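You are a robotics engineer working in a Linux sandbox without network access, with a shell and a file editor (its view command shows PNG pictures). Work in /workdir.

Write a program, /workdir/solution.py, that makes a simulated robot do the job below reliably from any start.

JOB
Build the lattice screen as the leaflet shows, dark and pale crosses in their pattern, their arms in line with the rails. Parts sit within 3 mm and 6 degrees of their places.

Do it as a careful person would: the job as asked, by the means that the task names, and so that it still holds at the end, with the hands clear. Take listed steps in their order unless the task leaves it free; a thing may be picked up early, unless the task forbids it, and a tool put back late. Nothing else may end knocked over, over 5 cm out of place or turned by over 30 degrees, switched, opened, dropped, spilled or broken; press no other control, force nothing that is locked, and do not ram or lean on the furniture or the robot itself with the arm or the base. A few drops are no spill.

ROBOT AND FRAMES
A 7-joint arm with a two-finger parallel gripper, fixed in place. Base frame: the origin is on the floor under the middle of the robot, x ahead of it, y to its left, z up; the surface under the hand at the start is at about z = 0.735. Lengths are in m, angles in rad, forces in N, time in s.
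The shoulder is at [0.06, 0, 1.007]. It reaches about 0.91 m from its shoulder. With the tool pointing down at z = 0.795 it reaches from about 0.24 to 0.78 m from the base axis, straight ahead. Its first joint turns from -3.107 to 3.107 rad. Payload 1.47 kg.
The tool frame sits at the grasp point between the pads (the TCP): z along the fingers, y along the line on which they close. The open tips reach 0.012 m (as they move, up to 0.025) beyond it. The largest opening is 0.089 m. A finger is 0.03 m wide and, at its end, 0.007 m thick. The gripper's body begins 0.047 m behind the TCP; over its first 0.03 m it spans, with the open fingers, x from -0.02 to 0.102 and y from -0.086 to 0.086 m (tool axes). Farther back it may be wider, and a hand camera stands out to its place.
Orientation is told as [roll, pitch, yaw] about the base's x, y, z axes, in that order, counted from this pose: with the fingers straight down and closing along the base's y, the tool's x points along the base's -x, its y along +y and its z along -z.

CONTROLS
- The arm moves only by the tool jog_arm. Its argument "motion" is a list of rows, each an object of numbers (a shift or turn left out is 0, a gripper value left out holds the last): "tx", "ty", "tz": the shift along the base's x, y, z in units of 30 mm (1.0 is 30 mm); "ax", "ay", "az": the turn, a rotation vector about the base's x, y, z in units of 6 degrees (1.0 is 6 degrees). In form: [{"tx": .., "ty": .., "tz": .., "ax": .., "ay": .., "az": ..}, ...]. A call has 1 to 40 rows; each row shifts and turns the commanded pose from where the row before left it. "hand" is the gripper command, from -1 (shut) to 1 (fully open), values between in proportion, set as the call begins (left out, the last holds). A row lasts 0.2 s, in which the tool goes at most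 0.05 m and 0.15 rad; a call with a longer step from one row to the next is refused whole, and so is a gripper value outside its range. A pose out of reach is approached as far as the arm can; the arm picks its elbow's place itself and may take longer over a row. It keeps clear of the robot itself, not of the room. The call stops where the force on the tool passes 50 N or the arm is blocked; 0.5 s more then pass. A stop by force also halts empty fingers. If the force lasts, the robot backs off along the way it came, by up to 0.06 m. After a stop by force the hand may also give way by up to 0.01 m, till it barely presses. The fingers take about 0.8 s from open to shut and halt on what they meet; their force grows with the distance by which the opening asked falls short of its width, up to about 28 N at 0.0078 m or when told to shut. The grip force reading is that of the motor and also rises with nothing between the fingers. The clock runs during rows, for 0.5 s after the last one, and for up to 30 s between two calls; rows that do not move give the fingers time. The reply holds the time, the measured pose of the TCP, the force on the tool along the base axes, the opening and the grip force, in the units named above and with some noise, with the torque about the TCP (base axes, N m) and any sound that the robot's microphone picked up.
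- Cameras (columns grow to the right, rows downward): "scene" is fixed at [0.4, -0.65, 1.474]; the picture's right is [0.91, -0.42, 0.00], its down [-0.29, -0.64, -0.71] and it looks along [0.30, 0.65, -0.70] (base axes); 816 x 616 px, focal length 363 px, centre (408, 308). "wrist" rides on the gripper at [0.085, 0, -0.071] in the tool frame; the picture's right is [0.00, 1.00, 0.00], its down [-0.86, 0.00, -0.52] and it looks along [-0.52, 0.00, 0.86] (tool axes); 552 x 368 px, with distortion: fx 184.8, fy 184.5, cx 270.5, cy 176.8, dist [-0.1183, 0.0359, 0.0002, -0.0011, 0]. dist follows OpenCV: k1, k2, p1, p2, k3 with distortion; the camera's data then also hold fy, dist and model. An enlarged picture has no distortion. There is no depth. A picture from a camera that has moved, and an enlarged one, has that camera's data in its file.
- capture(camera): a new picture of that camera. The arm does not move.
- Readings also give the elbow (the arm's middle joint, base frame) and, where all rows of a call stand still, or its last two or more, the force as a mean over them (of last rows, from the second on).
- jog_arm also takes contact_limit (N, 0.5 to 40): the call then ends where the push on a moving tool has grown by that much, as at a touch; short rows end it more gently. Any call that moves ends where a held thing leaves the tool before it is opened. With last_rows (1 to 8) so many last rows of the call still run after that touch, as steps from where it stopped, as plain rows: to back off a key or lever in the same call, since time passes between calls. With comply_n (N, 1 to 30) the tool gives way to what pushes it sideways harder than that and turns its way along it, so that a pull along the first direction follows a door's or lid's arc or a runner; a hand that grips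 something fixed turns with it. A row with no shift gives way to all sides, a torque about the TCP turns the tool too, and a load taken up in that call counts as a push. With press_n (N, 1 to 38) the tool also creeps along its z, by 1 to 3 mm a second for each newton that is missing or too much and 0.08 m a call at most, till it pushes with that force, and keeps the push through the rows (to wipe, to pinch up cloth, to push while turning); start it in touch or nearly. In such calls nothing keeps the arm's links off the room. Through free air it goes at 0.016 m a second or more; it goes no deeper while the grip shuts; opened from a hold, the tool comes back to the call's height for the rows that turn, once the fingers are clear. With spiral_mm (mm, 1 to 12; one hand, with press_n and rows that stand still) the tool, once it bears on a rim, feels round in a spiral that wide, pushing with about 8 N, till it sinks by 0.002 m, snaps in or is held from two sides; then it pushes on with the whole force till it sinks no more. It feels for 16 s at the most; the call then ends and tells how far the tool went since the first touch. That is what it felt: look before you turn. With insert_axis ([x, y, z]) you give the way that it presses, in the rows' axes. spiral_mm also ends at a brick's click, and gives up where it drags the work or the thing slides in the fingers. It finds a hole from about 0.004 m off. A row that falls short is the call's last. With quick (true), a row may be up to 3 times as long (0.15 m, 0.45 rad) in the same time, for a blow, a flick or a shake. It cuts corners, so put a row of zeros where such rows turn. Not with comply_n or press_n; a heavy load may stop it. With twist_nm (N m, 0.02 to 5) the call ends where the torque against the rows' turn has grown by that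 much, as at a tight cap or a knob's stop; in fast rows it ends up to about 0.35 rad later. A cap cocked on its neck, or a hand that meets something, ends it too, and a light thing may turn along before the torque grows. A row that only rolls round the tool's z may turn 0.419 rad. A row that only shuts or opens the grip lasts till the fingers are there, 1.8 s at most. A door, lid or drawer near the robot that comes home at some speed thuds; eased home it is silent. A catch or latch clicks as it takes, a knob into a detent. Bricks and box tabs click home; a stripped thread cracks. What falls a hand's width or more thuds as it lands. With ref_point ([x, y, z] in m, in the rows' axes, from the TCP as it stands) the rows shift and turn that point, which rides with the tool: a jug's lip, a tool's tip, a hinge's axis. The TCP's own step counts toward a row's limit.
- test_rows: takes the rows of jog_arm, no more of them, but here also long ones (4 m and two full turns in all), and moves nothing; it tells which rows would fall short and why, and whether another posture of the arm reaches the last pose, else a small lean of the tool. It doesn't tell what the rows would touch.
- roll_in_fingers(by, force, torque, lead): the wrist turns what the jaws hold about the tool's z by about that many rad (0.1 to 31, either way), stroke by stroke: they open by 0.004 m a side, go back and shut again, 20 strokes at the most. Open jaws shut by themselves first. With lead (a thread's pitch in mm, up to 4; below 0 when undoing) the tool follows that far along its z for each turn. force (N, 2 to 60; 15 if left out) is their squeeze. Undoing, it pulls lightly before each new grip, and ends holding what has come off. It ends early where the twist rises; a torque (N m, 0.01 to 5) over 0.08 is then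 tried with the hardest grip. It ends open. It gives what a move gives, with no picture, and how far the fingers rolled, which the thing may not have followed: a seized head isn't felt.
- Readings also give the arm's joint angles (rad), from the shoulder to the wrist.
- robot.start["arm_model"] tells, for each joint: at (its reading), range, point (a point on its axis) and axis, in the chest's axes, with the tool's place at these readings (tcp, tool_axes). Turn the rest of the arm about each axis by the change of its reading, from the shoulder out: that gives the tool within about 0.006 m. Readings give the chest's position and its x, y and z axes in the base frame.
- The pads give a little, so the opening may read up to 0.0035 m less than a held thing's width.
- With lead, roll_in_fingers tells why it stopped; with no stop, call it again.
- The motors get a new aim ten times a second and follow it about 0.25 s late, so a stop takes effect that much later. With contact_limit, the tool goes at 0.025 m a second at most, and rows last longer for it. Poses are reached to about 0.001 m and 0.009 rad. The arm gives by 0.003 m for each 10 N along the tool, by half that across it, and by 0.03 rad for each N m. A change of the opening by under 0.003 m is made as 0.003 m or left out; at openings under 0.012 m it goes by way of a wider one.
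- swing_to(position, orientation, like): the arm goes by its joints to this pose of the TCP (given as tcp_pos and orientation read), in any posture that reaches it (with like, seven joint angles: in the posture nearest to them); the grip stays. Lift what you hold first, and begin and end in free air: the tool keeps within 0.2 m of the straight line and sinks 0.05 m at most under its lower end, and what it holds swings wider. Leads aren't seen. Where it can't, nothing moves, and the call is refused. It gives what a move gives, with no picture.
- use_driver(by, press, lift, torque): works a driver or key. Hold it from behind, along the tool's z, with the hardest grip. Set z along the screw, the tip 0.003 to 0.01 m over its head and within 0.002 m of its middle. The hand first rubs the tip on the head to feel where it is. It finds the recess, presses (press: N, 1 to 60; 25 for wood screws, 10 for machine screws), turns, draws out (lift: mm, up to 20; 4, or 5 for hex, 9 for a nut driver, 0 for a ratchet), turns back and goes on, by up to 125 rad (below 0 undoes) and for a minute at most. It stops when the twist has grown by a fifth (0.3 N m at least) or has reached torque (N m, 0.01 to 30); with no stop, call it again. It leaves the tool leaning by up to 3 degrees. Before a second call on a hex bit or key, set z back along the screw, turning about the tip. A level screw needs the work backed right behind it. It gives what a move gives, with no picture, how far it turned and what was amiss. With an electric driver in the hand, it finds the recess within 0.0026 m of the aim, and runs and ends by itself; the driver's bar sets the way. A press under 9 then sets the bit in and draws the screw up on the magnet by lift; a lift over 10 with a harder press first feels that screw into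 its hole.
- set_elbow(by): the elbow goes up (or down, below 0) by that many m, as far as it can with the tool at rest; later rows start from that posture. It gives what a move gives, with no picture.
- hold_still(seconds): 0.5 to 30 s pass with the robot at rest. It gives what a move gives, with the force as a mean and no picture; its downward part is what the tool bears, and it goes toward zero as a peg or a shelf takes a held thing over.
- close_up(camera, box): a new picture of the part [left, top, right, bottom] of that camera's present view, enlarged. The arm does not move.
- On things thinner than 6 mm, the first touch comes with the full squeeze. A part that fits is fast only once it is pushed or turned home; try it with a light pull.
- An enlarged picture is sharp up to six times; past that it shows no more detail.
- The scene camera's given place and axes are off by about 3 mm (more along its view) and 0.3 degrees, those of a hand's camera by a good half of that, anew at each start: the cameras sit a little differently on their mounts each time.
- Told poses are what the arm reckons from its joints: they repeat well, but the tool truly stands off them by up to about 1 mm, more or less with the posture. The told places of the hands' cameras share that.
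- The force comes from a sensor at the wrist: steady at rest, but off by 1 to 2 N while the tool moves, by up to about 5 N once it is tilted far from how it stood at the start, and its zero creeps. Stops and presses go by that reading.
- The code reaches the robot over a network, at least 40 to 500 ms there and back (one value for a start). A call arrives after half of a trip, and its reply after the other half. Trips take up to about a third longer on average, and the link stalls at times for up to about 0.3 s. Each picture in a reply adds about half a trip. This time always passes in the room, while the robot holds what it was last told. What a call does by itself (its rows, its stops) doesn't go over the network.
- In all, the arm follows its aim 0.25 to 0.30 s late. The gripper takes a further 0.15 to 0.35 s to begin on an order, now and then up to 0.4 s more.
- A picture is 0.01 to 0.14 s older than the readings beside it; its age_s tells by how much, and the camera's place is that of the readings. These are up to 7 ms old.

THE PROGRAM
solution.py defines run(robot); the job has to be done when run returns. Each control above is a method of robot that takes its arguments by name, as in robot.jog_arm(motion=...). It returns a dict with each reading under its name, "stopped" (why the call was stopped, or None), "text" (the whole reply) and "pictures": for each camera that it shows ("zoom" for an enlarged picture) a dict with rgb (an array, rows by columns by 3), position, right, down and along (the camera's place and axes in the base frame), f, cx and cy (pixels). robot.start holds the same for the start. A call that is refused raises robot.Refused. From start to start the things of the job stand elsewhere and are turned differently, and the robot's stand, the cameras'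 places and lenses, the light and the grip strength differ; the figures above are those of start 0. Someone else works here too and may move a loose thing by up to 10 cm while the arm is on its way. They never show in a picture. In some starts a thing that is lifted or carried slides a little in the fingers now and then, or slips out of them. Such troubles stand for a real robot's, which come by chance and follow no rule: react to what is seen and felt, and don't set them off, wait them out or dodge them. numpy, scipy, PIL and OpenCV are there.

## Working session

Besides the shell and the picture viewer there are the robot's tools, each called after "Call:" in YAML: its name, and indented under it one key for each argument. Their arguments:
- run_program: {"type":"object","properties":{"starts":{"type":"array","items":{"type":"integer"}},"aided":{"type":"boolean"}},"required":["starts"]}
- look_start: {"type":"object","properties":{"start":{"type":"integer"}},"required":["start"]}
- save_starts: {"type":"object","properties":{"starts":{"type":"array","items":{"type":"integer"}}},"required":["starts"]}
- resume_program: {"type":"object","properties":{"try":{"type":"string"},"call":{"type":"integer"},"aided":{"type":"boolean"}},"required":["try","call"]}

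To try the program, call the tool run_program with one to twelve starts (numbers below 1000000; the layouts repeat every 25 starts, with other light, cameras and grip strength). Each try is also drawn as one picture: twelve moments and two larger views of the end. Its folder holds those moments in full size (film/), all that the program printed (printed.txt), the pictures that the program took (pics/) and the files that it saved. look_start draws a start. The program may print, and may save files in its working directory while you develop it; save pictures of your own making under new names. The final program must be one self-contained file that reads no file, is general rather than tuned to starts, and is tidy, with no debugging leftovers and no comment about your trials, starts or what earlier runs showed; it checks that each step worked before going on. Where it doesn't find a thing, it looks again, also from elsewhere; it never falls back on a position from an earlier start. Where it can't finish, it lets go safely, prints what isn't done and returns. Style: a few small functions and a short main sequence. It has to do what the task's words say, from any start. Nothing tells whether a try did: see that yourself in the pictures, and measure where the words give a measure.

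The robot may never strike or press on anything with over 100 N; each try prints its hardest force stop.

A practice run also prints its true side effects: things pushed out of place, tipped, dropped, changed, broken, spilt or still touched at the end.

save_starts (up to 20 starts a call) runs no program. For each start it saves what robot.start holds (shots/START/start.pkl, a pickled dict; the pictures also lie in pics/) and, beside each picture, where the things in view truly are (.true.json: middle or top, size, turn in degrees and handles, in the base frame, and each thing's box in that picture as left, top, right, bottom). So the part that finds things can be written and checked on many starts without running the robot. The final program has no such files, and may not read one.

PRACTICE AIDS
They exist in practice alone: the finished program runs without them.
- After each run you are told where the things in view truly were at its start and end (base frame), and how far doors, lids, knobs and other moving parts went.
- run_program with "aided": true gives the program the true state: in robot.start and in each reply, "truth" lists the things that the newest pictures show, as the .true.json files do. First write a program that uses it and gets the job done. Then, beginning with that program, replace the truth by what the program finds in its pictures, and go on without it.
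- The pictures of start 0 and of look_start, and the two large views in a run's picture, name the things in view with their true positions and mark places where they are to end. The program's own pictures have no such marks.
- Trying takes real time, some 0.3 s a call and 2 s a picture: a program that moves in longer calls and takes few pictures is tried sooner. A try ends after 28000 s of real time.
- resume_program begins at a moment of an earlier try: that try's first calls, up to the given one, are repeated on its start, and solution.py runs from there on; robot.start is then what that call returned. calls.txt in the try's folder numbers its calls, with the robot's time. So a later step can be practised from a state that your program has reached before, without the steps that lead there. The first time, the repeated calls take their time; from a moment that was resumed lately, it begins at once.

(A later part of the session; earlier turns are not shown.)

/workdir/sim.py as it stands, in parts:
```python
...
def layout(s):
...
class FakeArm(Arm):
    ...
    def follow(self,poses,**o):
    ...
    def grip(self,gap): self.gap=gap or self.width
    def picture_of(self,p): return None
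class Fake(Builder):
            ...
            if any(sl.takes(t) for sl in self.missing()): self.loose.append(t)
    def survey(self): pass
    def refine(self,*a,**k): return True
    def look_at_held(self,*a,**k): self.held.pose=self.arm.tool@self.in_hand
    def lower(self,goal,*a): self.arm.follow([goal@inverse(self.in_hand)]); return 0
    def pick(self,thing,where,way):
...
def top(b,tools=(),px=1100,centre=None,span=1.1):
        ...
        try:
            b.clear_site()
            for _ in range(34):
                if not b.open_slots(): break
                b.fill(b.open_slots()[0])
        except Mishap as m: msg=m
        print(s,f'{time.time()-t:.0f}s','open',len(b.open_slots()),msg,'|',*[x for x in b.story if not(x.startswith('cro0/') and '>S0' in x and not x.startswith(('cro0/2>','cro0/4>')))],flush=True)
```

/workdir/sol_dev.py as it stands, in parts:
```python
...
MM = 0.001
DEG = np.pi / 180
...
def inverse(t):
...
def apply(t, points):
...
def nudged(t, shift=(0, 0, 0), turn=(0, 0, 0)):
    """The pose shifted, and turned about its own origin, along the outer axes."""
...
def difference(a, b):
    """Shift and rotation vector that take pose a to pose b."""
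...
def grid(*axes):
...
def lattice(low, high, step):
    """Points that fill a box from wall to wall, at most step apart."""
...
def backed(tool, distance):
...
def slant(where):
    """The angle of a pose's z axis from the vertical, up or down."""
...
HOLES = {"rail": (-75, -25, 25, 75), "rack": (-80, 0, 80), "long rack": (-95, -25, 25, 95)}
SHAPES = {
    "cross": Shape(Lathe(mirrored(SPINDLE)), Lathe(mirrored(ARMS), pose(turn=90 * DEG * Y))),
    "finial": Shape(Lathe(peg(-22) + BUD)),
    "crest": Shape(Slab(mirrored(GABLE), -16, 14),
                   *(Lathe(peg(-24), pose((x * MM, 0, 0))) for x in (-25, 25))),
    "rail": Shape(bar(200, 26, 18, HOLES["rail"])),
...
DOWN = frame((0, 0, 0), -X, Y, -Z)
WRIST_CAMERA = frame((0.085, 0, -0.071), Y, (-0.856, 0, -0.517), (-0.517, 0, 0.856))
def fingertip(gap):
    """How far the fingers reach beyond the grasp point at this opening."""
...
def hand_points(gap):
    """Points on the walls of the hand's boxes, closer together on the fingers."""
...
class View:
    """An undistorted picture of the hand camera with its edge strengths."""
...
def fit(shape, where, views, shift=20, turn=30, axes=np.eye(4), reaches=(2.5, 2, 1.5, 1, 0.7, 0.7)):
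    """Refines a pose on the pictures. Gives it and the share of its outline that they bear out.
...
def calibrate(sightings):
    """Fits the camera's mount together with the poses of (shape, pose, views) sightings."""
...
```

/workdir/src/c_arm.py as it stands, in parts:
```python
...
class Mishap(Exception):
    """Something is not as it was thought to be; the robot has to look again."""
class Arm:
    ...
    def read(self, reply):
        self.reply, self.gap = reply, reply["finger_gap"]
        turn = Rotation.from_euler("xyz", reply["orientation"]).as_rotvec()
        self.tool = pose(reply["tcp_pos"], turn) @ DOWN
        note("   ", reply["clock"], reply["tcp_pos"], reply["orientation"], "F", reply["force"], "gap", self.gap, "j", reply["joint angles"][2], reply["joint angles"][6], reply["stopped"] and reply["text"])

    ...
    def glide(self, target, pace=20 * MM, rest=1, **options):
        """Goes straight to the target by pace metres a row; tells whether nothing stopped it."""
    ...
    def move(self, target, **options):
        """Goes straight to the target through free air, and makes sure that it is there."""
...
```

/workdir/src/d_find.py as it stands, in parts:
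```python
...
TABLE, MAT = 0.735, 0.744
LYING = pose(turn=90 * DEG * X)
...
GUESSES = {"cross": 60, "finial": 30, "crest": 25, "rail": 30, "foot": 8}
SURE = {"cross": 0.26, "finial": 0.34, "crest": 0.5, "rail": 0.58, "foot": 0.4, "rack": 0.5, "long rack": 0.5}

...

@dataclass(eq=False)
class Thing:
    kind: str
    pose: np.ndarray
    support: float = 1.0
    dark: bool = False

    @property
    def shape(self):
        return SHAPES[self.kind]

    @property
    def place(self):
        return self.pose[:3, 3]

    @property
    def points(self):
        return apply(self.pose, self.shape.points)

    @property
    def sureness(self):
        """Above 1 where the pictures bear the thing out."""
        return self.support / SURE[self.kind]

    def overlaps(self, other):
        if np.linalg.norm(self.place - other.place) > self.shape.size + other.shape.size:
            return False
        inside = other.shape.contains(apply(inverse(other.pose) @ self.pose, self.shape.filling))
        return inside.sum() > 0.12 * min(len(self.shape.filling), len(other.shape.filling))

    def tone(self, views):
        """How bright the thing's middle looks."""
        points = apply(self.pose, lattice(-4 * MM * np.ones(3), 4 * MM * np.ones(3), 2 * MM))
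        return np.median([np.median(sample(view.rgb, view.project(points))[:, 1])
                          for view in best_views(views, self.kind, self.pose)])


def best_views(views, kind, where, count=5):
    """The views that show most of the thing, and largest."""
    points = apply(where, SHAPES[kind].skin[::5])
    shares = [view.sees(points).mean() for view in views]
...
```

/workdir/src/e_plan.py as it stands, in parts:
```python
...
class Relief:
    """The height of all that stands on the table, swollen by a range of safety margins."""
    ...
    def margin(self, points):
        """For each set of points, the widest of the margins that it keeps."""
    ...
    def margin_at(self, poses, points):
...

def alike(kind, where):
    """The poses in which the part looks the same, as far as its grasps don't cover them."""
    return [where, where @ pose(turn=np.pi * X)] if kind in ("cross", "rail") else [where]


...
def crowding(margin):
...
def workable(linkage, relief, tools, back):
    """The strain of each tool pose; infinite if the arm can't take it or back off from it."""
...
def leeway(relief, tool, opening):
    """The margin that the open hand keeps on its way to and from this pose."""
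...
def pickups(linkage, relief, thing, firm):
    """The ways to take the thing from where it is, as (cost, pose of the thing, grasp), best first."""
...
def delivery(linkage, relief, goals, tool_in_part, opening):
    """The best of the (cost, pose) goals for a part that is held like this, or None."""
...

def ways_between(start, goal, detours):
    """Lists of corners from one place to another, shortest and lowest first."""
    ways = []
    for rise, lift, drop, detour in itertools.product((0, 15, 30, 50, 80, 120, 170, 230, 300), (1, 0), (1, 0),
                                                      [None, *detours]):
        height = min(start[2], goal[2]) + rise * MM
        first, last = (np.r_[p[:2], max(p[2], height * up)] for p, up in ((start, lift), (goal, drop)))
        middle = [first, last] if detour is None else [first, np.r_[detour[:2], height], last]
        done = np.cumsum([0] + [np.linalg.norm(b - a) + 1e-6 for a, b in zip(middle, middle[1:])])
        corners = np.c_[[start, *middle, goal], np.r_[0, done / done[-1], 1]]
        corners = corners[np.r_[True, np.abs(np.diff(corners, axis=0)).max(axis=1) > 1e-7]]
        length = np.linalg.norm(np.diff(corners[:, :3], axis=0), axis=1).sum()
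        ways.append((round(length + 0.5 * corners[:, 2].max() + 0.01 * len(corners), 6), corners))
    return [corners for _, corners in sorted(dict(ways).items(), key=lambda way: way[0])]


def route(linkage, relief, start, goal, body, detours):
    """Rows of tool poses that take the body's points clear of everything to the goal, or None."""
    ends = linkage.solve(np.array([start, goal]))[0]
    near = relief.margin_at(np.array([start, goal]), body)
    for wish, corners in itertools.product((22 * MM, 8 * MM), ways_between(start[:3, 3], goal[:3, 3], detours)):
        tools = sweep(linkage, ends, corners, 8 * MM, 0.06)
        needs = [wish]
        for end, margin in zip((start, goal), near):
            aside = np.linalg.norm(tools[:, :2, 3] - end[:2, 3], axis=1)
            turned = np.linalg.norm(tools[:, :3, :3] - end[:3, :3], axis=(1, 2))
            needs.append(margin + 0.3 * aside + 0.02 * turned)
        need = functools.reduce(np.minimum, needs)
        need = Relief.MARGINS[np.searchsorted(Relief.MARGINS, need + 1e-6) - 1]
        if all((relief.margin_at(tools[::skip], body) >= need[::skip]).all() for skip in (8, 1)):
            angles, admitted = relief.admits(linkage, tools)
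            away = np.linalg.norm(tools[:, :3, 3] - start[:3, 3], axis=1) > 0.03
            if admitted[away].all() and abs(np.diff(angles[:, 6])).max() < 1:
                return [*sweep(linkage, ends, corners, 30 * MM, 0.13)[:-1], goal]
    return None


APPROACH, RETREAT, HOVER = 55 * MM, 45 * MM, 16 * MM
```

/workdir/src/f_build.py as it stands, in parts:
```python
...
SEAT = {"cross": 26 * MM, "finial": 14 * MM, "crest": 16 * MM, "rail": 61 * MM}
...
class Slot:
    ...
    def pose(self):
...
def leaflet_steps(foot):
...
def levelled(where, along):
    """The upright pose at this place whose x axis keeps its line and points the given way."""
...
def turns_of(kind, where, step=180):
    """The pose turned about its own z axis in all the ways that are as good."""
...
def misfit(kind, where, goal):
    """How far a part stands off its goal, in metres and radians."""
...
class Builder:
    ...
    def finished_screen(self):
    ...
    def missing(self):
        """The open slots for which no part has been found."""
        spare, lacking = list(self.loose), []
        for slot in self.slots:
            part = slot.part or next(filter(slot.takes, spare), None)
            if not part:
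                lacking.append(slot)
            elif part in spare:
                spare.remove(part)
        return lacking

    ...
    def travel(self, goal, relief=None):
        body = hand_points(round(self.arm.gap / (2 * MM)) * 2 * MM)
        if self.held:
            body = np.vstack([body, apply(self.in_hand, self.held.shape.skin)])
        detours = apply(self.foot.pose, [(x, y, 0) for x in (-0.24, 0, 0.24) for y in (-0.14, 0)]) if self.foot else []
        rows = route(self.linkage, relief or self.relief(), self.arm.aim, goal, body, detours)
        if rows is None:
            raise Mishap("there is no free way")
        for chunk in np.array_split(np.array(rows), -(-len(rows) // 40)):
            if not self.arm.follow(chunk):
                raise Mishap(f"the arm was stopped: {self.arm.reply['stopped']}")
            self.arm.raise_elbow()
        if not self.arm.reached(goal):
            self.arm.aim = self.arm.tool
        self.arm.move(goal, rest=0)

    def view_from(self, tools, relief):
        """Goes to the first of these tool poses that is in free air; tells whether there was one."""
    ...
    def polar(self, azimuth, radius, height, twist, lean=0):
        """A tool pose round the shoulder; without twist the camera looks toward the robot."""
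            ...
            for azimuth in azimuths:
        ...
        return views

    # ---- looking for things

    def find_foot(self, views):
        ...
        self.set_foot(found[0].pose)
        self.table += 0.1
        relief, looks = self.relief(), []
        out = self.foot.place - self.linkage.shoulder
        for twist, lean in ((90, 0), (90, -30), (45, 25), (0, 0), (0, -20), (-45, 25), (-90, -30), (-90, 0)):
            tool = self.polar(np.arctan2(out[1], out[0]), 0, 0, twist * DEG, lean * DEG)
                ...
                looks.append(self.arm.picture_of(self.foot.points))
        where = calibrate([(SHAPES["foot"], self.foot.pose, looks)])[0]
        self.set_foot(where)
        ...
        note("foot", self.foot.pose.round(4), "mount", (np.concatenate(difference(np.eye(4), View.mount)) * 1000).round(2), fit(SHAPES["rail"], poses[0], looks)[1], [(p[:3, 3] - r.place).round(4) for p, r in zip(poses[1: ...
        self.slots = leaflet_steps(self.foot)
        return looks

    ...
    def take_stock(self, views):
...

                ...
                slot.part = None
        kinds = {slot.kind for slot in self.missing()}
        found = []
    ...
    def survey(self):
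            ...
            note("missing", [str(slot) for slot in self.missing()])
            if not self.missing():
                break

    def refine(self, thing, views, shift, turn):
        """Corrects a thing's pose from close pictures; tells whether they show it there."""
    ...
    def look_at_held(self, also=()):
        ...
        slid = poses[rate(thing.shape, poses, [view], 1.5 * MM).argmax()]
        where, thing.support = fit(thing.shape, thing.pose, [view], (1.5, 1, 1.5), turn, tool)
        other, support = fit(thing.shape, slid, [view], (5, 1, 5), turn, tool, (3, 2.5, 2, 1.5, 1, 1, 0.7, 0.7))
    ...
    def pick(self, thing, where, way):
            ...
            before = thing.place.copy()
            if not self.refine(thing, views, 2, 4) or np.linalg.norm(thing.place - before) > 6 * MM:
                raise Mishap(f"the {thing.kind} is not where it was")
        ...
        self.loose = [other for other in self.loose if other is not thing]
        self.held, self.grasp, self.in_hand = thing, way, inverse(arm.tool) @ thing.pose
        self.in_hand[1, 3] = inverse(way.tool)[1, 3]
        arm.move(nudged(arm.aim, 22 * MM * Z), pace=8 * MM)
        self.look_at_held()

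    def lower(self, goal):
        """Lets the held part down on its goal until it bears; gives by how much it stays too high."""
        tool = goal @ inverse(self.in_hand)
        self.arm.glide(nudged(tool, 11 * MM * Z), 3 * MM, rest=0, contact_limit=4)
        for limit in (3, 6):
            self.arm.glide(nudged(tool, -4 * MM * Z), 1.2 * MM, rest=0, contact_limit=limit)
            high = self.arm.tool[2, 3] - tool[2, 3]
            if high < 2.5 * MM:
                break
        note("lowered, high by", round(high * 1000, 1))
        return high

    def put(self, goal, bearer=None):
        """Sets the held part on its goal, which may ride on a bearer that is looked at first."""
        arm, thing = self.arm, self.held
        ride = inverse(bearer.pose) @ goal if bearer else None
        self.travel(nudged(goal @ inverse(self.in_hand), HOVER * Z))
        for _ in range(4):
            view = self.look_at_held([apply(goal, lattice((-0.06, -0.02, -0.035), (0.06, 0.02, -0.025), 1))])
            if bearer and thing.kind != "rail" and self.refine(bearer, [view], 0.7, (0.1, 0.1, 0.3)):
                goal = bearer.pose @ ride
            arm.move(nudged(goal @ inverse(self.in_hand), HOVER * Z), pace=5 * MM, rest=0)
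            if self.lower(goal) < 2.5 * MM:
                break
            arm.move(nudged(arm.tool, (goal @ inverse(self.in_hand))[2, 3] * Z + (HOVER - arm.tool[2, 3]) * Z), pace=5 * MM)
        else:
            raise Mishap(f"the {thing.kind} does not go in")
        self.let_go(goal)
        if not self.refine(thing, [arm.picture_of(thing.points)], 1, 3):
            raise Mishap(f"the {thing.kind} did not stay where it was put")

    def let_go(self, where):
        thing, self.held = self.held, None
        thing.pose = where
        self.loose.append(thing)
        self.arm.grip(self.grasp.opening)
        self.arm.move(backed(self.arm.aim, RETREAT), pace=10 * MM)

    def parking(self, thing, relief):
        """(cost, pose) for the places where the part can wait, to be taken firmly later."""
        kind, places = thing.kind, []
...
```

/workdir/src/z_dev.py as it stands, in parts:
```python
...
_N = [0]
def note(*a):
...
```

```bash
cd /workdir; python - <<'EOF'
import re
p='src/e_plan.py'; s=open(p).read()
a=s.index('@dataclass\nclass Grasp:'); b=s.index('def alike(')
s=s[:a]+'''@dataclass
class Grasp:
    """A way to hold a part: the tool's pose in the part's frame before and after the fingers shut."""
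    tool: np.ndarray
    hold: np.ndarray
    width: float
    opening: float
    cost: float
    firm: bool


def grasp(kind, touch, width, turn, pitch, roll, depth, aside):
    """The fingers close on the point touch, depth from their tips and aside of their middle."""
    tip = fingertip(width * MM) / MM
    tool, hold = (pose(np.array(touch) * MM, turn * DEG * Z) @ pose(turn=pitch * DEG * Y)
                  @ pose(turn=angle * DEG * X) @ DOWN @ pose((aside * MM, 0, (depth - tip) * MM))
                  for angle in (roll, 0))
    x, y, z = apply(inverse(tool), SHAPES[kind].skin).T / MM
    between, passed = y[(abs(x) < 15.5) & (z < tip + 0.5)], y[(abs(x) < 17) & (z < tip + 2)]
    if ((z < -43) & (x > -65)).any() or (not roll and np.ptp(between) > width + 0.3):
        return None
    middle = (between.min() + between.max()) / 2 if roll else 0
    opening = 2 * np.ceil(abs(passed - middle).max() + 6)
    firm = not (roll or aside or touch[0] or width == 16) and abs(pitch) <= 30 and depth >= 3
    cost = (abs(pitch) + 3 * abs(roll) + abs(touch[0]) / 3 + abs(aside) - 3 * depth + opening / 2) / 30
    return Grasp(tool @ pose(middle * MM * Y), hold, width * MM, opening * MM, cost + (not firm), firm)


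@functools.cache
def grasps(kind):
    """All the ways to hold a part of this kind."""
    sides, around, straight = (0, 180), range(0, 360, 15), [0]
    pitches, steep = range(-45, 46, 15), range(-90, 91, 15)
    corners = [(9, 0), (4, 0), (6, 9), (6, -9), (4, 10), (4, -10), (3, 11.5), (3, -11.5)]
    options = {
        "cross": [([(0, 0, 0)], [20.3], sides, pitches, straight, [(9, 0)]),
                  ([(0, 0, 24.5)], [16], around, steep, straight, corners)],
        "finial": [([(0, 0, 5.6)], [20], around, steep, straight, corners)],
        "rail": [([(x, 0, 0) for x in (0, -40, 40, -75, 75)], [26], sides, pitches, (0, -8, 8, -15, 15),
                  [(5, 0), (3, 0), (0, 0), (0, 8), (0, -8), (-2, 8), (-2, -8)])],
        "crest": [([(0, 0, 0), (-22, 0, -2), (22, 0, -2)], [14], sides, pitches, range(-30, 31, 10),
                   [(12, 0), (7, 0)])],
    }[kind]
    found = (grasp(kind, *choice[:-1], *choice[-1]) for option in options for choice in itertools.product(*option))
    return sorted(filter(None, found), key=lambda way: way.cost)


def retakes(kind, rest):
    """The best two ways to take a part that rests like this on a flat top, and to set it upright."""
    floor = apply(rest, SHAPES[kind].skin)[:, 2].min()
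    way = next(way for way in grasps(kind) if max(way.hold[2, 2], (rest @ way.tool)[2, 2]) < -0.7
               and apply(rest @ way.tool, hand_points(way.opening))[:, 2].min() > floor + 3.5 * MM)
    return [(way.tool @ pose(turn=turn * Z), way.opening) for turn in (0, np.pi)]


'''+s[b:]
s=s.replace('''def ways_between(start, goal, detours):
    """Lists of corners from one place to another, shortest and lowest first."""''','''def ways_between(start, goal, detours, cruise):
    """Lists of corners from one place to another, shortest and lowest first, but above cruise if it may be."""''')
s=s.replace('''        ways.append((round(length + 0.5 * corners[:, 2].max() + 0.01 * len(corners), 6), corners))''','''        low = min(point[2] for point in middle) < cruise and np.linalg.norm((goal - start)[:2]) > 0.02
        ways.append((round(length + 0.5 * corners[:, 2].max() + 0.01 * len(corners) + 0.5 * low, 6), corners))''')
s=s.replace('def route(linkage, relief, start, goal, body, detours):','def route(linkage, relief, start, goal, body, detours, cruise):')
s=s.replace('''    for wish, corners in itertools.product((22 * MM, 8 * MM), ways_between(start[:3, 3], goal[:3, 3], detours)):''','''    ways = ways_between(start[:3, 3], goal[:3, 3], detours, cruise)
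    for wish, corners in itertools.product((22 * MM, 8 * MM), ways):''')
s=s.replace('55 * MM, 45 * MM, 16 * MM','55 * MM, 45 * MM, 20 * MM')
open(p,'w').write(s)

p='src/d_find.py'; s=open(p).read()
s=s.replace('''    dark: bool = False

''','''    dark: bool = False
    moves: int = 0

''').replace('"foot": 0.4, "rack": 0.5, "long rack": 0.5}','"foot": 0.25}')
open(p,'w').write(s)

p='src/f_build.py'; s=open(p).read()
s=s.replace('''        rows = route(self.linkage, relief or self.relief(), self.arm.aim, goal, body, detours)''','''        cruise = 0 if self.held else TABLE + 0.125
        rows = route(self.linkage, relief or self.relief(), self.arm.aim, goal, body, detours, cruise)''')
s=s.replace('''    # ---- looking for things
''','''    def look_at(self, points, sights):
        """Pictures of the points, one for each (twist, lean) in degrees that the arm can take."""
        relief, middle, views = self.relief(), (points.min(axis=0) + points.max(axis=0)) / 2, []
        x, y, _ = middle - self.linkage.shoulder
        for twist, lean in sights:
            tool = self.polar(np.arctan2(y, x), 0, 0, twist * DEG, lean * DEG)
            camera = tool @ WRIST_CAMERA
            if self.view_from([nudged(tool, middle - camera[:3, 3] - distance * camera[:3, 2])
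                               for distance in (0.22, 0.26, 0.3, 0.34, 0.38)], relief):
                views.append(self.arm.picture_of(points))
        return views

    # ---- looking for things
''')
a=s.index('        self.table += 0.1\n'); b=s.index('        where = calibrate([(SHAPES["foot"]')
s=s[:a]+'''        self.table += 0.1
        looks = self.look_at(self.foot.points, [(90, 0), (90, -30), (45, 25), (0, 0), (0, -20), (-45, 25),
                                                (-90, -30), (-90, 0)])
'''+s[b:]
s=s.replace('''        self.slots = leaflet_steps(self.foot)
        return looks''','''        if fit(SHAPES["rail"], poses[0], looks)[1] < SURE["rail"]:
            self.foot, self.fixed, self.table, View.mount = None, [], TABLE + 0.1, np.eye(4)
            raise Mishap("the screen's foot is not where it seemed to be")
        self.slots = leaflet_steps(self.foot)
        return looks''')
a=s.index('        for slot in self.slots:\n            covered'); b=s.index('        kinds = {slot.kind for slot in self.missing()}')
s=s[:a]+s[b:]
s=s.replace('''    def survey(self):
        views = []
''','''    def inspect(self):
        """Looks at the parts that are uppermost in the screen, and opens the slots that are amiss."""
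        filled = [slot for slot in self.slots if slot.part]
        uppermost = [slot for slot in filled if not any(
            other.below is slot or (other.kind == "rail" and other.below is slot.below and other is not slot)
            for other in filled)]
        if uppermost:
            views = self.look_at(np.vstack([slot.part.points for slot in uppermost]), [(125, 0), (-125, 0)])
            for slot in uppermost:
                thing, slot.part = slot.part, None
                if self.refine(thing, views, 1, 3):
                    self.loose.append(thing)
                    self.accept(slot, thing)

    def accept(self, slot, thing):
        """Counts the part as built in if it sits well."""
        shift, angle = misfit(slot.kind, thing.pose, slot.pose)
        note("MISFIT", str(slot), round(shift * 1000, 1), round(angle / DEG, 1), thing.place.round(4))
        if shift < 2 * MM and angle < 4 * DEG:
            self.loose.remove(thing)
            slot.part = thing
            if slot.kind == "rail":
                thing.pose = levelled(thing.pose, self.foot.pose[:3, 0])

    def survey(self):
        """Finds out anew where everything is."""
        self.inspect()
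        views = []
''')
s=s.replace('''            if not self.missing():
                break
''','''            if not self.missing():
                break
        note(dump(self))
''')
s=s.replace('where, thing.support = fit(thing.shape, thing.pose, [view], (1.5, 1, 1.5), turn, tool)','where, thing.support = fit(thing.shape, thing.pose, [view], 0.6, turn, tool)')
s=s.replace('self.refine(thing, views, 2, 4)','self.refine(thing, views, (2, 2, 0.6), 4)')
s=s.replace('''        self.held, self.grasp, self.in_hand = thing, way, inverse(arm.tool) @ thing.pose
        self.in_hand[1, 3] = inverse(way.tool)[1, 3]
''','''        self.held, self.grasp, thing.moves = thing, way, thing.moves + 1
        self.in_hand = inverse(arm.tool) @ thing.pose @ way.tool @ inverse(way.hold)
        self.in_hand[1, 3] = inverse(way.hold)[1, 3]
''')
a=s.index('    def lower(self, goal):')
s=s[:a]+'''    def lower(self, goal):
        """Lets the held part down on its goal; tells whether it came to bear at the right height."""
        arm, tool = self.arm, goal @ inverse(self.in_hand)
        arm.move(nudged(tool, 15 * MM * Z), pace=5 * MM, rest=0)
        for limit in (4, 10 if self.grasp.firm else 5):
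            free = arm.glide(nudged(tool, -5 * MM * Z), 1.5 * MM, rest=0, contact_limit=limit)
            high = arm.tool[2, 3] - tool[2, 3]
            note("lowered, high by", round(high * 1000, 1), free, (apply(arm.tool @ self.in_hand, self.held.shape.low * Z) - apply(goal, self.held.shape.low * Z)).round(4))
            if high < 2.5 * MM:
                break
        if high < 2.5 * MM and not free:
            return True
        arm.move(nudged(arm.tool, max(HOVER - high, 5 * MM) * Z), pace=5 * MM)
        return False

    def put(self, goals, bearer=None):
        """Sets the held part on the best of the goals, which may ride on a bearer that is looked at first."""
        thing, bearer_pose = self.held, bearer.pose if bearer else None
        for attempt in range(8):
            goal, in_hand = self.deliver(goals), self.in_hand
            self.travel(nudged(goal @ inverse(in_hand), HOVER * Z))
            view = self.look_at_held([apply(goal, lattice((-0.06, -0.02, -0.035), (0.06, 0.02, -0.025), 1))])
            shift, turn = difference(in_hand, self.in_hand)
            if np.linalg.norm(shift) > 3 * MM or np.linalg.norm(turn) > 4 * DEG:
                continue
            if bearer and thing.kind != "rail":
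                self.refine(bearer, [view], 0.7, (0.1, 0.1, 0.3))
                goal = bearer.pose @ inverse(bearer_pose) @ goal
            aside = 0.5 * MM * np.sqrt(attempt) * np.array([np.cos(2.4 * attempt), np.sin(2.4 * attempt), 0])
            if self.lower(nudged(goal, aside)):
                self.let_go(goal)
                if not self.refine(thing, [self.arm.picture_of(thing.points)], (1.5, 1.5, 1), 3):
                    raise Mishap(f"the {thing.kind} did not stay where it was put")
                return
        raise Mishap(f"the {thing.kind} does not go in")

    def let_go(self, where):
        thing, self.held = self.held, None
        thing.pose = where
        self.loose.append(thing)
        self.arm.grip(self.grasp.opening)
        self.arm.move(backed(self.arm.aim, RETREAT), pace=10 * MM)

    def parking(self, thing, relief, lying=False):
        """(cost, pose) for the places where the part can wait and is easy to take again."""
        kind, mat, rest = thing.kind, self.fixed[1].pose, LYING if lying else np.eye(4)
        places = []
        for rack in [] if lying else self.fixed:
            holes = {"cross": HOLES.get(rack.kind, ()), "finial": HOLES.get(rack.kind, ()),
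                     "crest": [0] * (rack.kind == "long rack")}.get(kind, ())
            places += [(0, rack.place[2] + 6 * MM, where) for x in holes for where in turns_of(
                kind, rack.pose @ pose((x * MM, 0, 6 * MM + SEAT[kind])), 15 if kind == "cross" else 180)]
        if lying or kind in ("rail", "crest"):
            height = -apply(rest, thing.shape.skin)[:, 2].min()
            places += [(1, mat[2, 3], mat @ pose((x, y, height), turn * DEG * Z) @ rest) for x, y, turn in
                       grid(np.arange(-0.3, 0.31, 0.03), np.arange(-0.21, 0.06, 0.03), range(0, 360, 30))]
        goals = []
        for cost, level, where in places:
            points = apply(where, thing.shape.skin[::3])
            points[:, 2] = np.maximum(points[:, 2], level) + 7.5 * MM
            if relief.margin(points) >= 8 * MM and apply(inverse(mat), points)[:, 1].min() > -0.25:
                goals.append((cost + np.linalg.norm(where[:3, 3] - thing.place), where))
        poses, again = np.reshape([where for _, where in goals], (-1, 4, 4)), []
        for tool, opening in retakes(kind, rest):
            margins = relief.margin_at(poses @ tool, hand_points(opening)[::3])
            again.append(workable(self.linkage, relief, poses @ tool, APPROACH)
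                         + np.where(margins >= 4 * MM, crowding(margins), np.inf))
        return [(cost + more, where) for (cost, where), more in zip(goals, np.min(again, axis=0)) if more < np.inf]

    def plan(self, thing, goals, firm, relief=None):
        """The best pickup that also serves one of the goals, as (cost, pose, grasp), or None."""
        relief, best, serving = relief or self.relief(without=thing), None, 0
        if not goals or thing.moves > 4 or relief.margin(thing.points + 14 * MM * Z) == 0:
            return None
        for cost, where, way in pickups(self.linkage, relief, thing, firm)[:40]:
            if best and cost > best[0] - serving / 2:
                break
            goal = delivery(self.linkage, relief, goals, way.hold, way.opening)
            if goal and (not best or cost + goal[0] < best[0]):
                best, serving = (cost + goal[0], where, way), goal[0]
        return best

    def deliver(self, goals):
        """The best goal for the part as it really lies in the fingers."""
        goal = delivery(self.linkage, self.relief(), goals, inverse(self.in_hand), self.grasp.opening)
        if not goal:
            raise Mishap(f"the {self.held.kind} lies badly in the fingers")
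        return goal[1]

    def park(self, thing, lying=False):
        """Moves the part to where it is easy to take; tells whether it can."""
        goals = self.parking(thing, self.relief(without=thing, finished=True), lying)
        pickup = self.plan(thing, goals, firm=False)
        note("PARK", thing.kind, thing.place.round(3), lying, len(goals), bool(pickup))
        if pickup:
            self.pick(thing, *pickup[1:])
            self.put(goals)
        return bool(pickup)

    def install(self, slot, parts):
        """Puts the handiest of the parts in the slot; tells whether one can be taken firmly enough."""
        goals = [(0, where) for where in turns_of(slot.kind, slot.pose)]
        plans = {thing: self.plan(thing, goals, firm=True) for thing in parts}
        thing = min(filter(plans.get, parts), default=None,
                    key=lambda thing: plans[thing][0] + 8 * min(self.distance_from_screen(thing), 0.18))
        if thing:
            self.pick(thing, *plans[thing][1:])
            self.put(goals, slot.below.part)
            self.accept(slot, thing)
        return bool(thing)

    def distance_from_screen(self, thing):
        x, y, _ = apply(inverse(self.foot.pose), thing.place)
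        return np.hypot(max(abs(x) - 0.1, 0), y)

    def on_screen(self, thing):
        x, y, z = apply(inverse(self.foot.pose), thing.points).T
        return ((abs(x) < 0.105) & (abs(y) < 0.02) & (z > 0)).any()

    def clear_site(self):
        """Parks the parts that the rising screen would shut in."""
        later = Relief(self.fixed + self.finished_screen(), self.table)
        for thing in sorted(self.loose, key=self.distance_from_screen):
            distance, behind = self.distance_from_screen(thing), apply(inverse(self.foot.pose), thing.place)[1] > -0.03
            upright = slant(thing.pose) < 25 * DEG
            if upright and (distance > 0.15 or (thing.kind == "cross" and not behind)):
                continue
            ways = pickups(self.linkage, later, thing, firm=upright)
            if (not ways or (behind and distance < 0.13) or (not upright and distance < 0.2)
                    or leeway(later, ways[0][1] @ ways[0][2].tool, ways[0][2].opening) < (8 * MM if upright else 0)):
                self.park(thing)

    def fill(self, slot):
        """Does the next thing that is needed to get a part into this slot."""
        intruders = list(filter(self.on_screen, self.loose))
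        if self.install(slot, list(filter(slot.takes, intruders or self.loose))):
            return
        parts = intruders or sorted(filter(slot.takes, self.loose), key=self.distance_from_screen)
        lying = [thing for thing in parts if thing.kind in ("cross", "finial")]
        neighbours = [other for other in self.loose if not other.moves and other not in parts
                      and any(np.linalg.norm(other.place - thing.place) < 0.15 for thing in parts)]
        if not (any(map(self.park, parts)) or any(self.park(thing, lying=True) for thing in lying)
                or any(map(self.park, neighbours))):
            raise Mishap(f"no {slot} can be taken")

    def open_slots(self):
        return [slot for slot in self.slots if not slot.part]

    def build(self):
        """Fills the slots in the leaflet's order, and looks each tier over before going on."""
        self.clear_site()
        while self.open_slots():
            slot = self.open_slots()[0]
            self.fill(slot)
            if slot.part and slot.along > 0.05:
                self.inspect()

    def recover(self):
        """Gets the hand empty and clear of everything."""
        arm = self.arm
        if self.held and arm.gap > 5 * MM:
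            self.put(self.parking(self.held, self.relief(finished=True)))
        self.held = None
        arm.glide(nudged(backed(arm.tool, 30 * MM), 30 * MM * Z))


def run(robot):
    builder = Builder(robot)
    for attempt in range(3):
        try:
            if attempt:
                builder.recover()
            builder.survey()
            if SURVEY_ONLY: return
            builder.build()
            break
        except Mishap as mishap:
            print("Looking again:", mishap)
            note("MISHAP", mishap)
    print("Not done:", [str(slot) for slot in builder.open_slots()])
'''
open(p,'w').write(s)
p='src/z_dev.py'; s=open(p).read()
s+='''def dump(b):
    import pickle
    _N[0] += 1
    pickle.dump([(t.kind, t.pose, t.dark) for t in [b.foot] + b.loose], open(f'lay{_N[0]:03d}.pkl', 'wb'))
    return f'lay{_N[0]:03d}'
SURVEY_ONLY = True
'''
open(p,'w').write(s)
p='sim.py'; s=open(p).read()
s=s.replace("self.arm.follow([goal@inverse(self.in_hand)]); return 0","self.arm.follow([goal@inverse(self.in_hand)]); return True")
s=s.replace('''            b.clear_site()
            for _ in range(34):
                if not b.open_slots(): break
                b.fill(b.open_slots()[0])
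''','''            b.build()
''')
open(p,'w').write(s)
EOF
sed -i 's/ "j", reply\["joint angles"\]\[2\], reply\["joint angles"\]\[6\], reply\["stopped"\] and reply\["text"\])/ "j", reply["joint angles"][2], reply["joint angles"][6], reply["stopped"])/' src/c_arm.py
./build.sh; (OMP_NUM_THREADS=1 python sim.py 0,1,2,3,4 > a.txt 2>&1 &) ; OMP_NUM_THREADS=1 python sim.py 5,7,9,10,11; sleep 20; cat a.txt
```

```text
5 28s open 0  | fin1/4>P0/14 rai1/8>S0/8 rai1/8>S0/8 cro*32/4>P60/22 cro1/22>S0/14 cro*60/4>P30/14 cro*59/4>P30/22 rai1/8>S0/8 cre0/8>S0/4 fin0/14>S0/8 fin1/8>S0/8
7 25s open 0  | fin1/14>P0/14 cro*11/2>P60/22 cro1/14>S0/14 rai1/8>S0/8 cro1/22>S0/14 rai1/8>S0/8 rai*15/8>P15/8 rai0/8>S0/8 cre15/14>S15/4 fin0/14>S0/8 fin2/14>S0/8
9 19s open 4 no rail can be taken | cro0/22>P0/22 cre0/4>P0/14 rai10/4>S15/8 cro1/14>S0/14 rai*16/4>P0/8 rai0/8>S0/8
10 24s open 0  | fin0/8>P0/14 rai1/8>S0/8 cro3/14>S0/22 cro0/4>S0/14 rai1/8>S0/8 cro0/4>S0/14 cro1/14>S0/14 rai1/8>S0/8 cre0/8>S0/8 fin0/14>S0/8 fin*60/2>P30/8 fin0/14>S0/8
11 30s open 0  | fin0/4>P0/14 cro2/14>S0/22 cro1/22>S0/14 cro1/14>S0/14 cro1/8>S0/14 rai1/4>S0/8 cro1/22>S0/14 cro1/14>S0/14 rai0/4>S0/8 cro2/22>S0/22 cro1/22>S0/14 rai*1/8>P0/8 rai0/8>S0/8 cre0/8>S0/4 fin0/14>S0/8 fin14/14>S15/8
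0 25s open 0  | fin0/8>P0/14 cre0/14>P0/14 cro*26/2>P60/22 rai1/8>S0/8 rai0/8>S0/8 cro15/14>S15/14 rai1/8>S0/8 cre0/14>S0/4 fin0/14>S0/8 fin0/14>S0/8
1 15s open 9 there is no free way | cro1/22>S0/14 rai1/8>S0/8 cro1/14>S0/14 rai*1/8>P0/8 rai0/2
2 23s open 4 there is no free way | cre0/8>P0/14 cro*23/4>P45/22 cro2/14>S0/14 rai1/8>S0/8 rai1/8>S0/8 cro1/14>S0/22 cro*14/2>P0/8 cro*45/4>P45/22 cro*30/4>P60/22 rai1/8
3 28s open 0  | fin0/8>P0/14 cro0/22>P0/8 cre0/8>P0/8 cro1/22>S0/14 rai1/8>S0/8 rai15/4>S15/8 cro15/14>S15/14 cro15/22>S15/14 cro*54/8>P15/22 rai*9/8>P0/8 rai0/8>S0/8 cre0/8>S0/8 fin0/14>S0/8 fin0/14>S0/8
4 27s open 0  | fin0/14>P0/14 fin0/14>P0/14 cre1/4>P0/8 rai1/8>S0/8 rai0/8>S0/8 cro0/4>S0/22 cro1/14>S0/14 rai*15/8>P15/8 rai0/8>S0/8 cre0/8>S0/8 fin0/14>S0/8 fin0/14>S0/8
```

```bash
cd /workdir; cp sol_dev.py solution.py
```

```text
(no output)
```

Call:
run_program:
  starts: [1,2,6,8,9,5]

```text
start 1: the program ran to its end; ended at 172 s after 137 calls; force stops 0; side effects: none; picture: runs/010_start1/film.png
truly, at the start (base frame, m): dark turned cross middle [0.231, 0.449, 0.778], turned -111.0 degrees; pale turned cross middle [0.498, 0.178, 0.778], turned -9.0 degrees; pale turned cross middle [0.383, 0.414, 0.778], turned -170.0 degrees; dark turned cross middle [0.288, 0.385, 0.778], turned -40.0 degrees; lattice rail middle [0.284, 0.666, 0.753], turned -45.0 degrees; pale turned cross middle [0.358, 0.358, 0.778], turned 107.0 degrees; dark turned cross middle [0.107, 0.597, 0.778], turned 94.0 degrees; dark turned cross middle [0.138, 0.68, 0.778], turned -153.0 degrees; pale turned cross middle [0.421, 0.291, 0.778], turned -41.0 degrees; lattice rail middle [0.327, 0.765, 0.753], turned 126.0 degrees; dark turned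 cross middle [0.245, 0.641, 0.778], turned -42.0 degrees; pale turned cross middle [0.638, 0.098, 0.778], turned 66.0 degrees; pale turned cross middle [0.463, 0.316, 0.778], turned -70.0 degrees; dark turned cross middle [0.155, 0.547, 0.778], turned 117.0 degrees; lattice rail middle [0.659, 0.291, 0.753], turned -45.0 degrees; arched crest middle [0.817, 0.329, 0.768], turned -81.0 degrees
truly, at the end (base frame, m): dark turned cross middle [0.231, 0.449, 0.778], turned -111.0 degrees; pale turned cross middle [0.498, 0.178, 0.778], turned -9.0 degrees; pale turned cross middle [0.383, 0.414, 0.778], turned -170.0 degrees; dark turned cross middle [0.288, 0.385, 0.778], turned -40.0 degrees; lattice rail middle [0.284, 0.666, 0.753], turned -45.0 degrees; pale turned cross middle [0.358, 0.358, 0.778], turned 107.0 degrees; dark turned cross middle [0.107, 0.597, 0.778], turned 94.0 degrees; dark turned cross middle [0.138, 0.68, 0.778], turned -153.0 degrees; pale turned cross middle [0.421, 0.291, 0.778], turned -41.0 degrees; lattice rail middle [0.327, 0.765, 0.753], turned 126.0 degrees; dark turned cross middle [0.245, 0.641, 0.778], turned -42.0 degrees; pale turned cross middle [0.638, 0.098, 0.778], turned 66.0 degrees; pale turned cross middle [0.463, 0.316, 0.778], turned -70.0 degrees; dark turned cross middle [0.155, 0.547, 0.778], turned 117.0 degrees; lattice rail middle [0.659, 0.291, 0.753], turned -45.0 degrees; arched crest middle [0.817, 0.329, 0.768], turned -81.0 degrees

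start 2: the program ran to its end; ended at 97 s after 79 calls; force stops 0; side effects: none; picture: runs/010_start2/film.png
truly, at the start (base frame, m): dark turned cross middle [0.133, 0.552, 0.761], turned 136.0 degrees; pale turned cross middle [0.235, 0.277, 0.778], turned 67.0 degrees; pale turned cross middle [0.539, 0.055, 0.778], turned 137.0 degrees; dark turned cross middle [-0.051, 0.565, 0.745], turned -126.0 degrees; lattice rail middle [0.178, 0.56, 0.753], turned -45.0 degrees; pale turned cross middle [0.32, 0.212, 0.778], turned 23.0 degrees; dark turned cross middle [-0.01, 0.477, 0.778], turned 173.0 degrees; dark turned cross middle [0.303, 0.276, 0.778], turned -118.0 degrees; pale turned cross middle [0.436, 0.154, 0.778], turned -13.0 degrees; lattice rail middle [0.266, 0.667, 0.753], turned 23.0 degrees; dark turned cross middle [0.211, 0.343, 0.778], turned -118.0 degrees; pale turned cross middle [0.581, 0.084, 0.778], turned -169.0 degrees; pale turned cross middle [0.768, 0.137, 0.745], turned 75.0 degrees; dark turned cross middle [0.055, 0.574, 0.778], turned -151.0 degrees; lattice rail middle [0.553, 0.185, 0.753], turned -45.0 degrees; arched crest middle [0.456, 0.4, 0.768], turned 155.0 degrees
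truly, at the end (base frame, m): dark turned cross middle [0.133, 0.552, 0.761], turned 136.0 degrees; pale turned cross middle [0.235, 0.277, 0.778], turned 67.0 degrees; pale turned cross middle [0.539, 0.055, 0.778], turned 137.0 degrees; dark turned cross middle [-0.051, 0.565, 0.745], turned -126.0 degrees; lattice rail middle [0.178, 0.56, 0.753], turned -45.0 degrees; pale turned cross middle [0.32, 0.212, 0.778], turned 23.0 degrees; dark turned cross middle [-0.01, 0.477, 0.778], turned 173.0 degrees; dark turned cross middle [0.303, 0.276, 0.778], turned -118.0 degrees; pale turned cross middle [0.436, 0.154, 0.778], turned -13.0 degrees; lattice rail middle [0.266, 0.667, 0.753], turned 23.0 degrees; dark turned cross middle [0.211, 0.343, 0.778], turned -118.0 degrees; pale turned cross middle [0.768, 0.137, 0.745], turned 75.0 degrees; dark turned cross middle [0.055, 0.574, 0.778], turned -151.0 degrees; lattice rail middle [0.553, 0.185, 0.753], turned -45.0 degrees; arched crest middle [0.456, 0.4, 0.768], turned 155.0 degrees; turned finial middle [0.655, 0.326, 0.766], turned 97.0 degrees

start 6: the program ran to its end; ended at 8 s after 5 calls; force stops 0; side effects: none; picture: runs/010_start6/film.png
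truly, at the start (base frame, m): dark turned cross middle [0.515, 0.309, 0.778], turned 18.0 degrees; pale turned cross middle [0.362, 0.306, 0.778], turned 149.0 degrees; pale turned cross middle [0.462, 0.243, 0.778], turned 167.0 degrees; dark turned cross middle [0.438, 0.394, 0.778], turned -154.0 degrees; lattice rail middle [0.319, 0.631, 0.753], turned -45.0 degrees; pale turned cross middle [0.639, 0.258, 0.76], turned -36.0 degrees; dark turned cross middle [0.156, 0.656, 0.769], turned -161.0 degrees; dark turned cross middle [0.283, 0.406, 0.778], turned 41.0 degrees; pale turned cross middle [0.576, 0.19, 0.778], turned -60.0 degrees; lattice rail middle [0.358, 0.761, 0.753], turned -60.0 degrees; dark turned cross middle [0.457, 0.345, 0.778], turned -150.0 degrees; pale turned cross middle [0.356, 0.384, 0.778], turned 98.0 degrees; pale turned cross middle [0.716, 0.17, 0.778], turned 142.0 degrees; dark turned cross middle [0.194, 0.465, 0.778], turned -59.0 degrees; lattice rail middle [0.694, 0.256, 0.753], turned -45.0 degrees; arched crest middle [0.761, 0.305, 0.772], turned -139.0 degrees
truly, at the end (base frame, m): dark turned cross middle [0.515, 0.309, 0.778], turned 18.0 degrees; pale turned cross middle [0.362, 0.306, 0.778], turned 149.0 degrees; pale turned cross middle [0.462, 0.243, 0.778], turned 167.0 degrees; dark turned cross middle [0.438, 0.394, 0.778], turned -154.0 degrees; lattice rail middle [0.319, 0.631, 0.753], turned -45.0 degrees; pale turned cross middle [0.639, 0.258, 0.76], turned -36.0 degrees; dark turned cross middle [0.156, 0.656, 0.769], turned -161.0 degrees; dark turned cross middle [0.283, 0.406, 0.778], turned 41.0 degrees; pale turned cross middle [0.576, 0.19, 0.778], turned -60.0 degrees; lattice rail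 middle [0.358, 0.761, 0.753], turned -60.0 degrees; dark turned cross middle [0.457, 0.345, 0.778], turned -150.0 degrees; pale turned cross middle [0.356, 0.384, 0.778], turned 98.0 degrees; pale turned cross middle [0.716, 0.17, 0.778], turned 142.0 degrees; dark turned cross middle [0.194, 0.465, 0.778], turned -59.0 degrees; lattice rail middle [0.694, 0.256, 0.753], turned -45.0 degrees; arched crest middle [0.761, 0.305, 0.772], turned -139.0 degrees
Looking again: there is no free way
Looking again: there is no free way
Looking again: there is no free way
Not done: []

start 8: the program ran to its end; ended at 170 s after 136 calls; force stops 0; side effects: none; picture: runs/010_start8/film.png
truly, at the start (base frame, m): dark turned cross middle [0.121, 0.616, 0.778], turned 47.0 degrees; pale turned cross middle [0.299, 0.243, 0.778], turned -61.0 degrees; pale turned cross middle [0.499, 0.177, 0.778], turned -88.0 degrees; dark turned cross middle [0.22, 0.37, 0.778], turned 70.0 degrees; lattice rail middle [-0.011, 0.766, 0.753], turned -8.0 degrees; pale turned cross middle [0.387, 0.149, 0.778], turned -46.0 degrees; dark turned cross middle [-0.116, 0.741, 0.745], turned 39.0 degrees; dark turned cross middle [0.146, 0.48, 0.778], turned -121.0 degrees; pale turned cross middle [0.435, 0.219, 0.758], turned 93.0 degrees; lattice rail middle [0.186, 0.776, 0.753], turned -46.0 degrees; dark turned cross middle [0.076, 0.644, 0.778], turned -9.0 degrees; pale turned cross middle [0.145, 0.401, 0.778], turned -163.0 degrees; pale turned cross middle [0.283, 0.347, 0.778], turned 39.0 degrees; dark turned cross middle [-0.069, 0.607, 0.778], turned -96.0 degrees; lattice rail middle [0.482, 0.327, 0.753], turned -45.0 degrees; arched crest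 middle [0.403, 0.533, 0.768], turned 124.0 degrees
truly, at the end (base frame, m): dark turned cross middle [0.121, 0.616, 0.778], turned 47.0 degrees; pale turned cross middle [0.299, 0.243, 0.778], turned -61.0 degrees; pale turned cross middle [0.499, 0.177, 0.778], turned -88.0 degrees; dark turned cross middle [0.22, 0.37, 0.778], turned 70.0 degrees; lattice rail middle [-0.011, 0.766, 0.753], turned -8.0 degrees; pale turned cross middle [0.387, 0.149, 0.778], turned -46.0 degrees; dark turned cross middle [-0.116, 0.741, 0.745], turned 39.0 degrees; dark turned cross middle [0.146, 0.48, 0.778], turned -121.0 degrees; pale turned cross middle [0.435, 0.219, 0.758], turned 93.0 degrees; lattice rail middle [0.186, 0.776, 0.753], turned -46.0 degrees; dark turned cross middle [0.076, 0.644, 0.778], turned -9.0 degrees; pale turned cross middle [0.145, 0.401, 0.778], turned -163.0 degrees; pale turned cross middle [0.283, 0.347, 0.778], turned 39.0 degrees; dark turned cross middle [-0.069, 0.607, 0.778], turned -96.0 degrees; lattice rail middle [0.482, 0.327, 0.753], turned -45.0 degrees; arched crest middle [0.403, 0.533, 0.768], turned 124.0 degrees

start 9: the program ran to its end; ended at 8 s after 5 calls; force stops 0; side effects: none; picture: runs/010_start9/film.png
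truly, at the start (base frame, m): dark turned cross middle [0.439, 0.327, 0.778], turned -73.0 degrees; pale turned cross middle [0.667, 0.192, 0.778], turned -12.0 degrees; pale turned cross middle [0.526, 0.201, 0.778], turned 51.0 degrees; dark turned cross middle [0.214, 0.387, 0.778], turned 174.0 degrees; lattice rail middle [0.16, 0.727, 0.753], turned 126.0 degrees; pale turned cross middle [0.356, 0.271, 0.778], turned 66.0 degrees; dark turned cross middle [0.135, 0.653, 0.778], turned 86.0 degrees; dark turned cross middle [0.311, 0.571, 0.778], turned 48.0 degrees; pale turned cross middle [0.489, 0.27, 0.782], turned -45.0 degrees; lattice rail middle [0.278, 0.753, 0.753], turned 156.0 degrees; dark turned cross middle [0.268, 0.407, 0.778], turned 151.0 degrees; pale turned cross middle [0.561, 0.254, 0.778], turned -7.0 degrees; pale turned cross middle [0.651, 0.125, 0.778], turned -90.0 degrees; dark turned cross middle [0.339, 0.356, 0.778], turned -30.0 degrees; lattice rail middle [0.818, 0.272, 0.753], turned -104.0 degrees; arched crest middle [0.527, 0.506, 0.768], turned 119.0 degrees
truly, at the end (base frame, m): dark turned cross middle [0.439, 0.327, 0.778], turned -73.0 degrees; pale turned cross middle [0.667, 0.192, 0.778], turned -12.0 degrees; pale turned cross middle [0.526, 0.201, 0.778], turned 51.0 degrees; dark turned cross middle [0.214, 0.387, 0.778], turned 174.0 degrees; lattice rail middle [0.16, 0.727, 0.753], turned 126.0 degrees; pale turned cross middle [0.356, 0.271, 0.778], turned 66.0 degrees; dark turned cross middle [0.135, 0.653, 0.778], turned 86.0 degrees; dark turned cross middle [0.311, 0.571, 0.778], turned 48.0 degrees; pale turned cross middle [0.489, 0.27, 0.782], turned -45.0 degrees; lattice rail middle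 [0.278, 0.753, 0.753], turned 156.0 degrees; dark turned cross middle [0.268, 0.407, 0.778], turned 151.0 degrees; pale turned cross middle [0.561, 0.254, 0.778], turned -7.0 degrees; pale turned cross middle [0.651, 0.125, 0.778], turned -90.0 degrees; dark turned cross middle [0.339, 0.356, 0.778], turned -30.0 degrees; lattice rail middle [0.818, 0.272, 0.753], turned -104.0 degrees; arched crest middle [0.527, 0.506, 0.768], turned 119.0 degrees
Looking again: there is no free way
Looking again: there is no free way
Looking again: there is no free way
Not done: []

start 5: the program ran to its end; ended at 114 s after 80 calls; force stops 0; side effects: none; picture: runs/010_start5/film.png
truly, at the start (base frame, m): dark turned cross middle [0.322, 0.277, 0.778], turned 95.0 degrees; pale turned cross middle [0.34, 0.179, 0.778], turned -120.0 degrees; pale turned cross middle [0.265, 0.315, 0.778], turned -5.0 degrees; dark turned cross middle [-0.077, 0.559, 0.745], turned -165.0 degrees; lattice rail middle [0.178, 0.56, 0.753], turned -45.0 degrees; pale turned cross middle [0.737, 0.2, 0.778], turned -107.0 degrees; dark turned cross middle [0.001, 0.47, 0.778], turned 144.0 degrees; dark turned cross middle [0.28, 0.207, 0.778], turned -25.0 degrees; pale turned cross middle [0.395, 0.221, 0.778], turned 138.0 degrees; lattice rail middle [0.224, 0.67, 0.753], turned 1.0 degrees; dark turned cross middle [0.179, 0.482, 0.778], turned -95.0 degrees; pale turned cross middle [0.598, -0.021, 0.745], turned 180.0 degrees; pale turned cross middle [0.45, 0.009, 0.778], turned 161.0 degrees; dark turned cross middle [0.032, 0.565, 0.754], turned -143.0 degrees; lattice rail middle [0.57, 0.16, 0.753], turned -34.0 degrees; arched crest middle [0.687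, 0.279, 0.768], turned 24.0 degrees
truly, at the end (base frame, m): dark turned cross middle [0.322, 0.277, 0.778], turned 95.0 degrees; pale turned cross middle [0.34, 0.179, 0.778], turned -120.0 degrees; pale turned cross middle [0.265, 0.315, 0.778], turned -5.0 degrees; dark turned cross middle [-0.077, 0.559, 0.745], turned -165.0 degrees; lattice rail middle [0.178, 0.56, 0.753], turned -45.0 degrees; pale turned cross middle [0.737, 0.2, 0.778], turned -107.0 degrees; dark turned cross middle [0.001, 0.47, 0.778], turned 144.0 degrees; dark turned cross middle [0.28, 0.207, 0.778], turned -25.0 degrees; pale turned cross middle [0.395, 0.221, 0.778], turned 138.0 degrees; lattice rail middle [0.224, 0.67, 0.753], turned 1.0 degrees; dark turned cross middle [0.179, 0.482, 0.778], turned -95.0 degrees; dark turned cross middle [0.032, 0.565, 0.754], turned -143.0 degrees; lattice rail middle [0.57, 0.16, 0.753], turned -34.0 degrees; arched crest middle [0.687, 0.279, 0.768], turned 24.0 degrees; turned finial middle [0.425, 0.476, 0.766], turned -167.0 degrees; turned finial middle [0.51, 0.053, 0.766], turned 32.0 degrees
```

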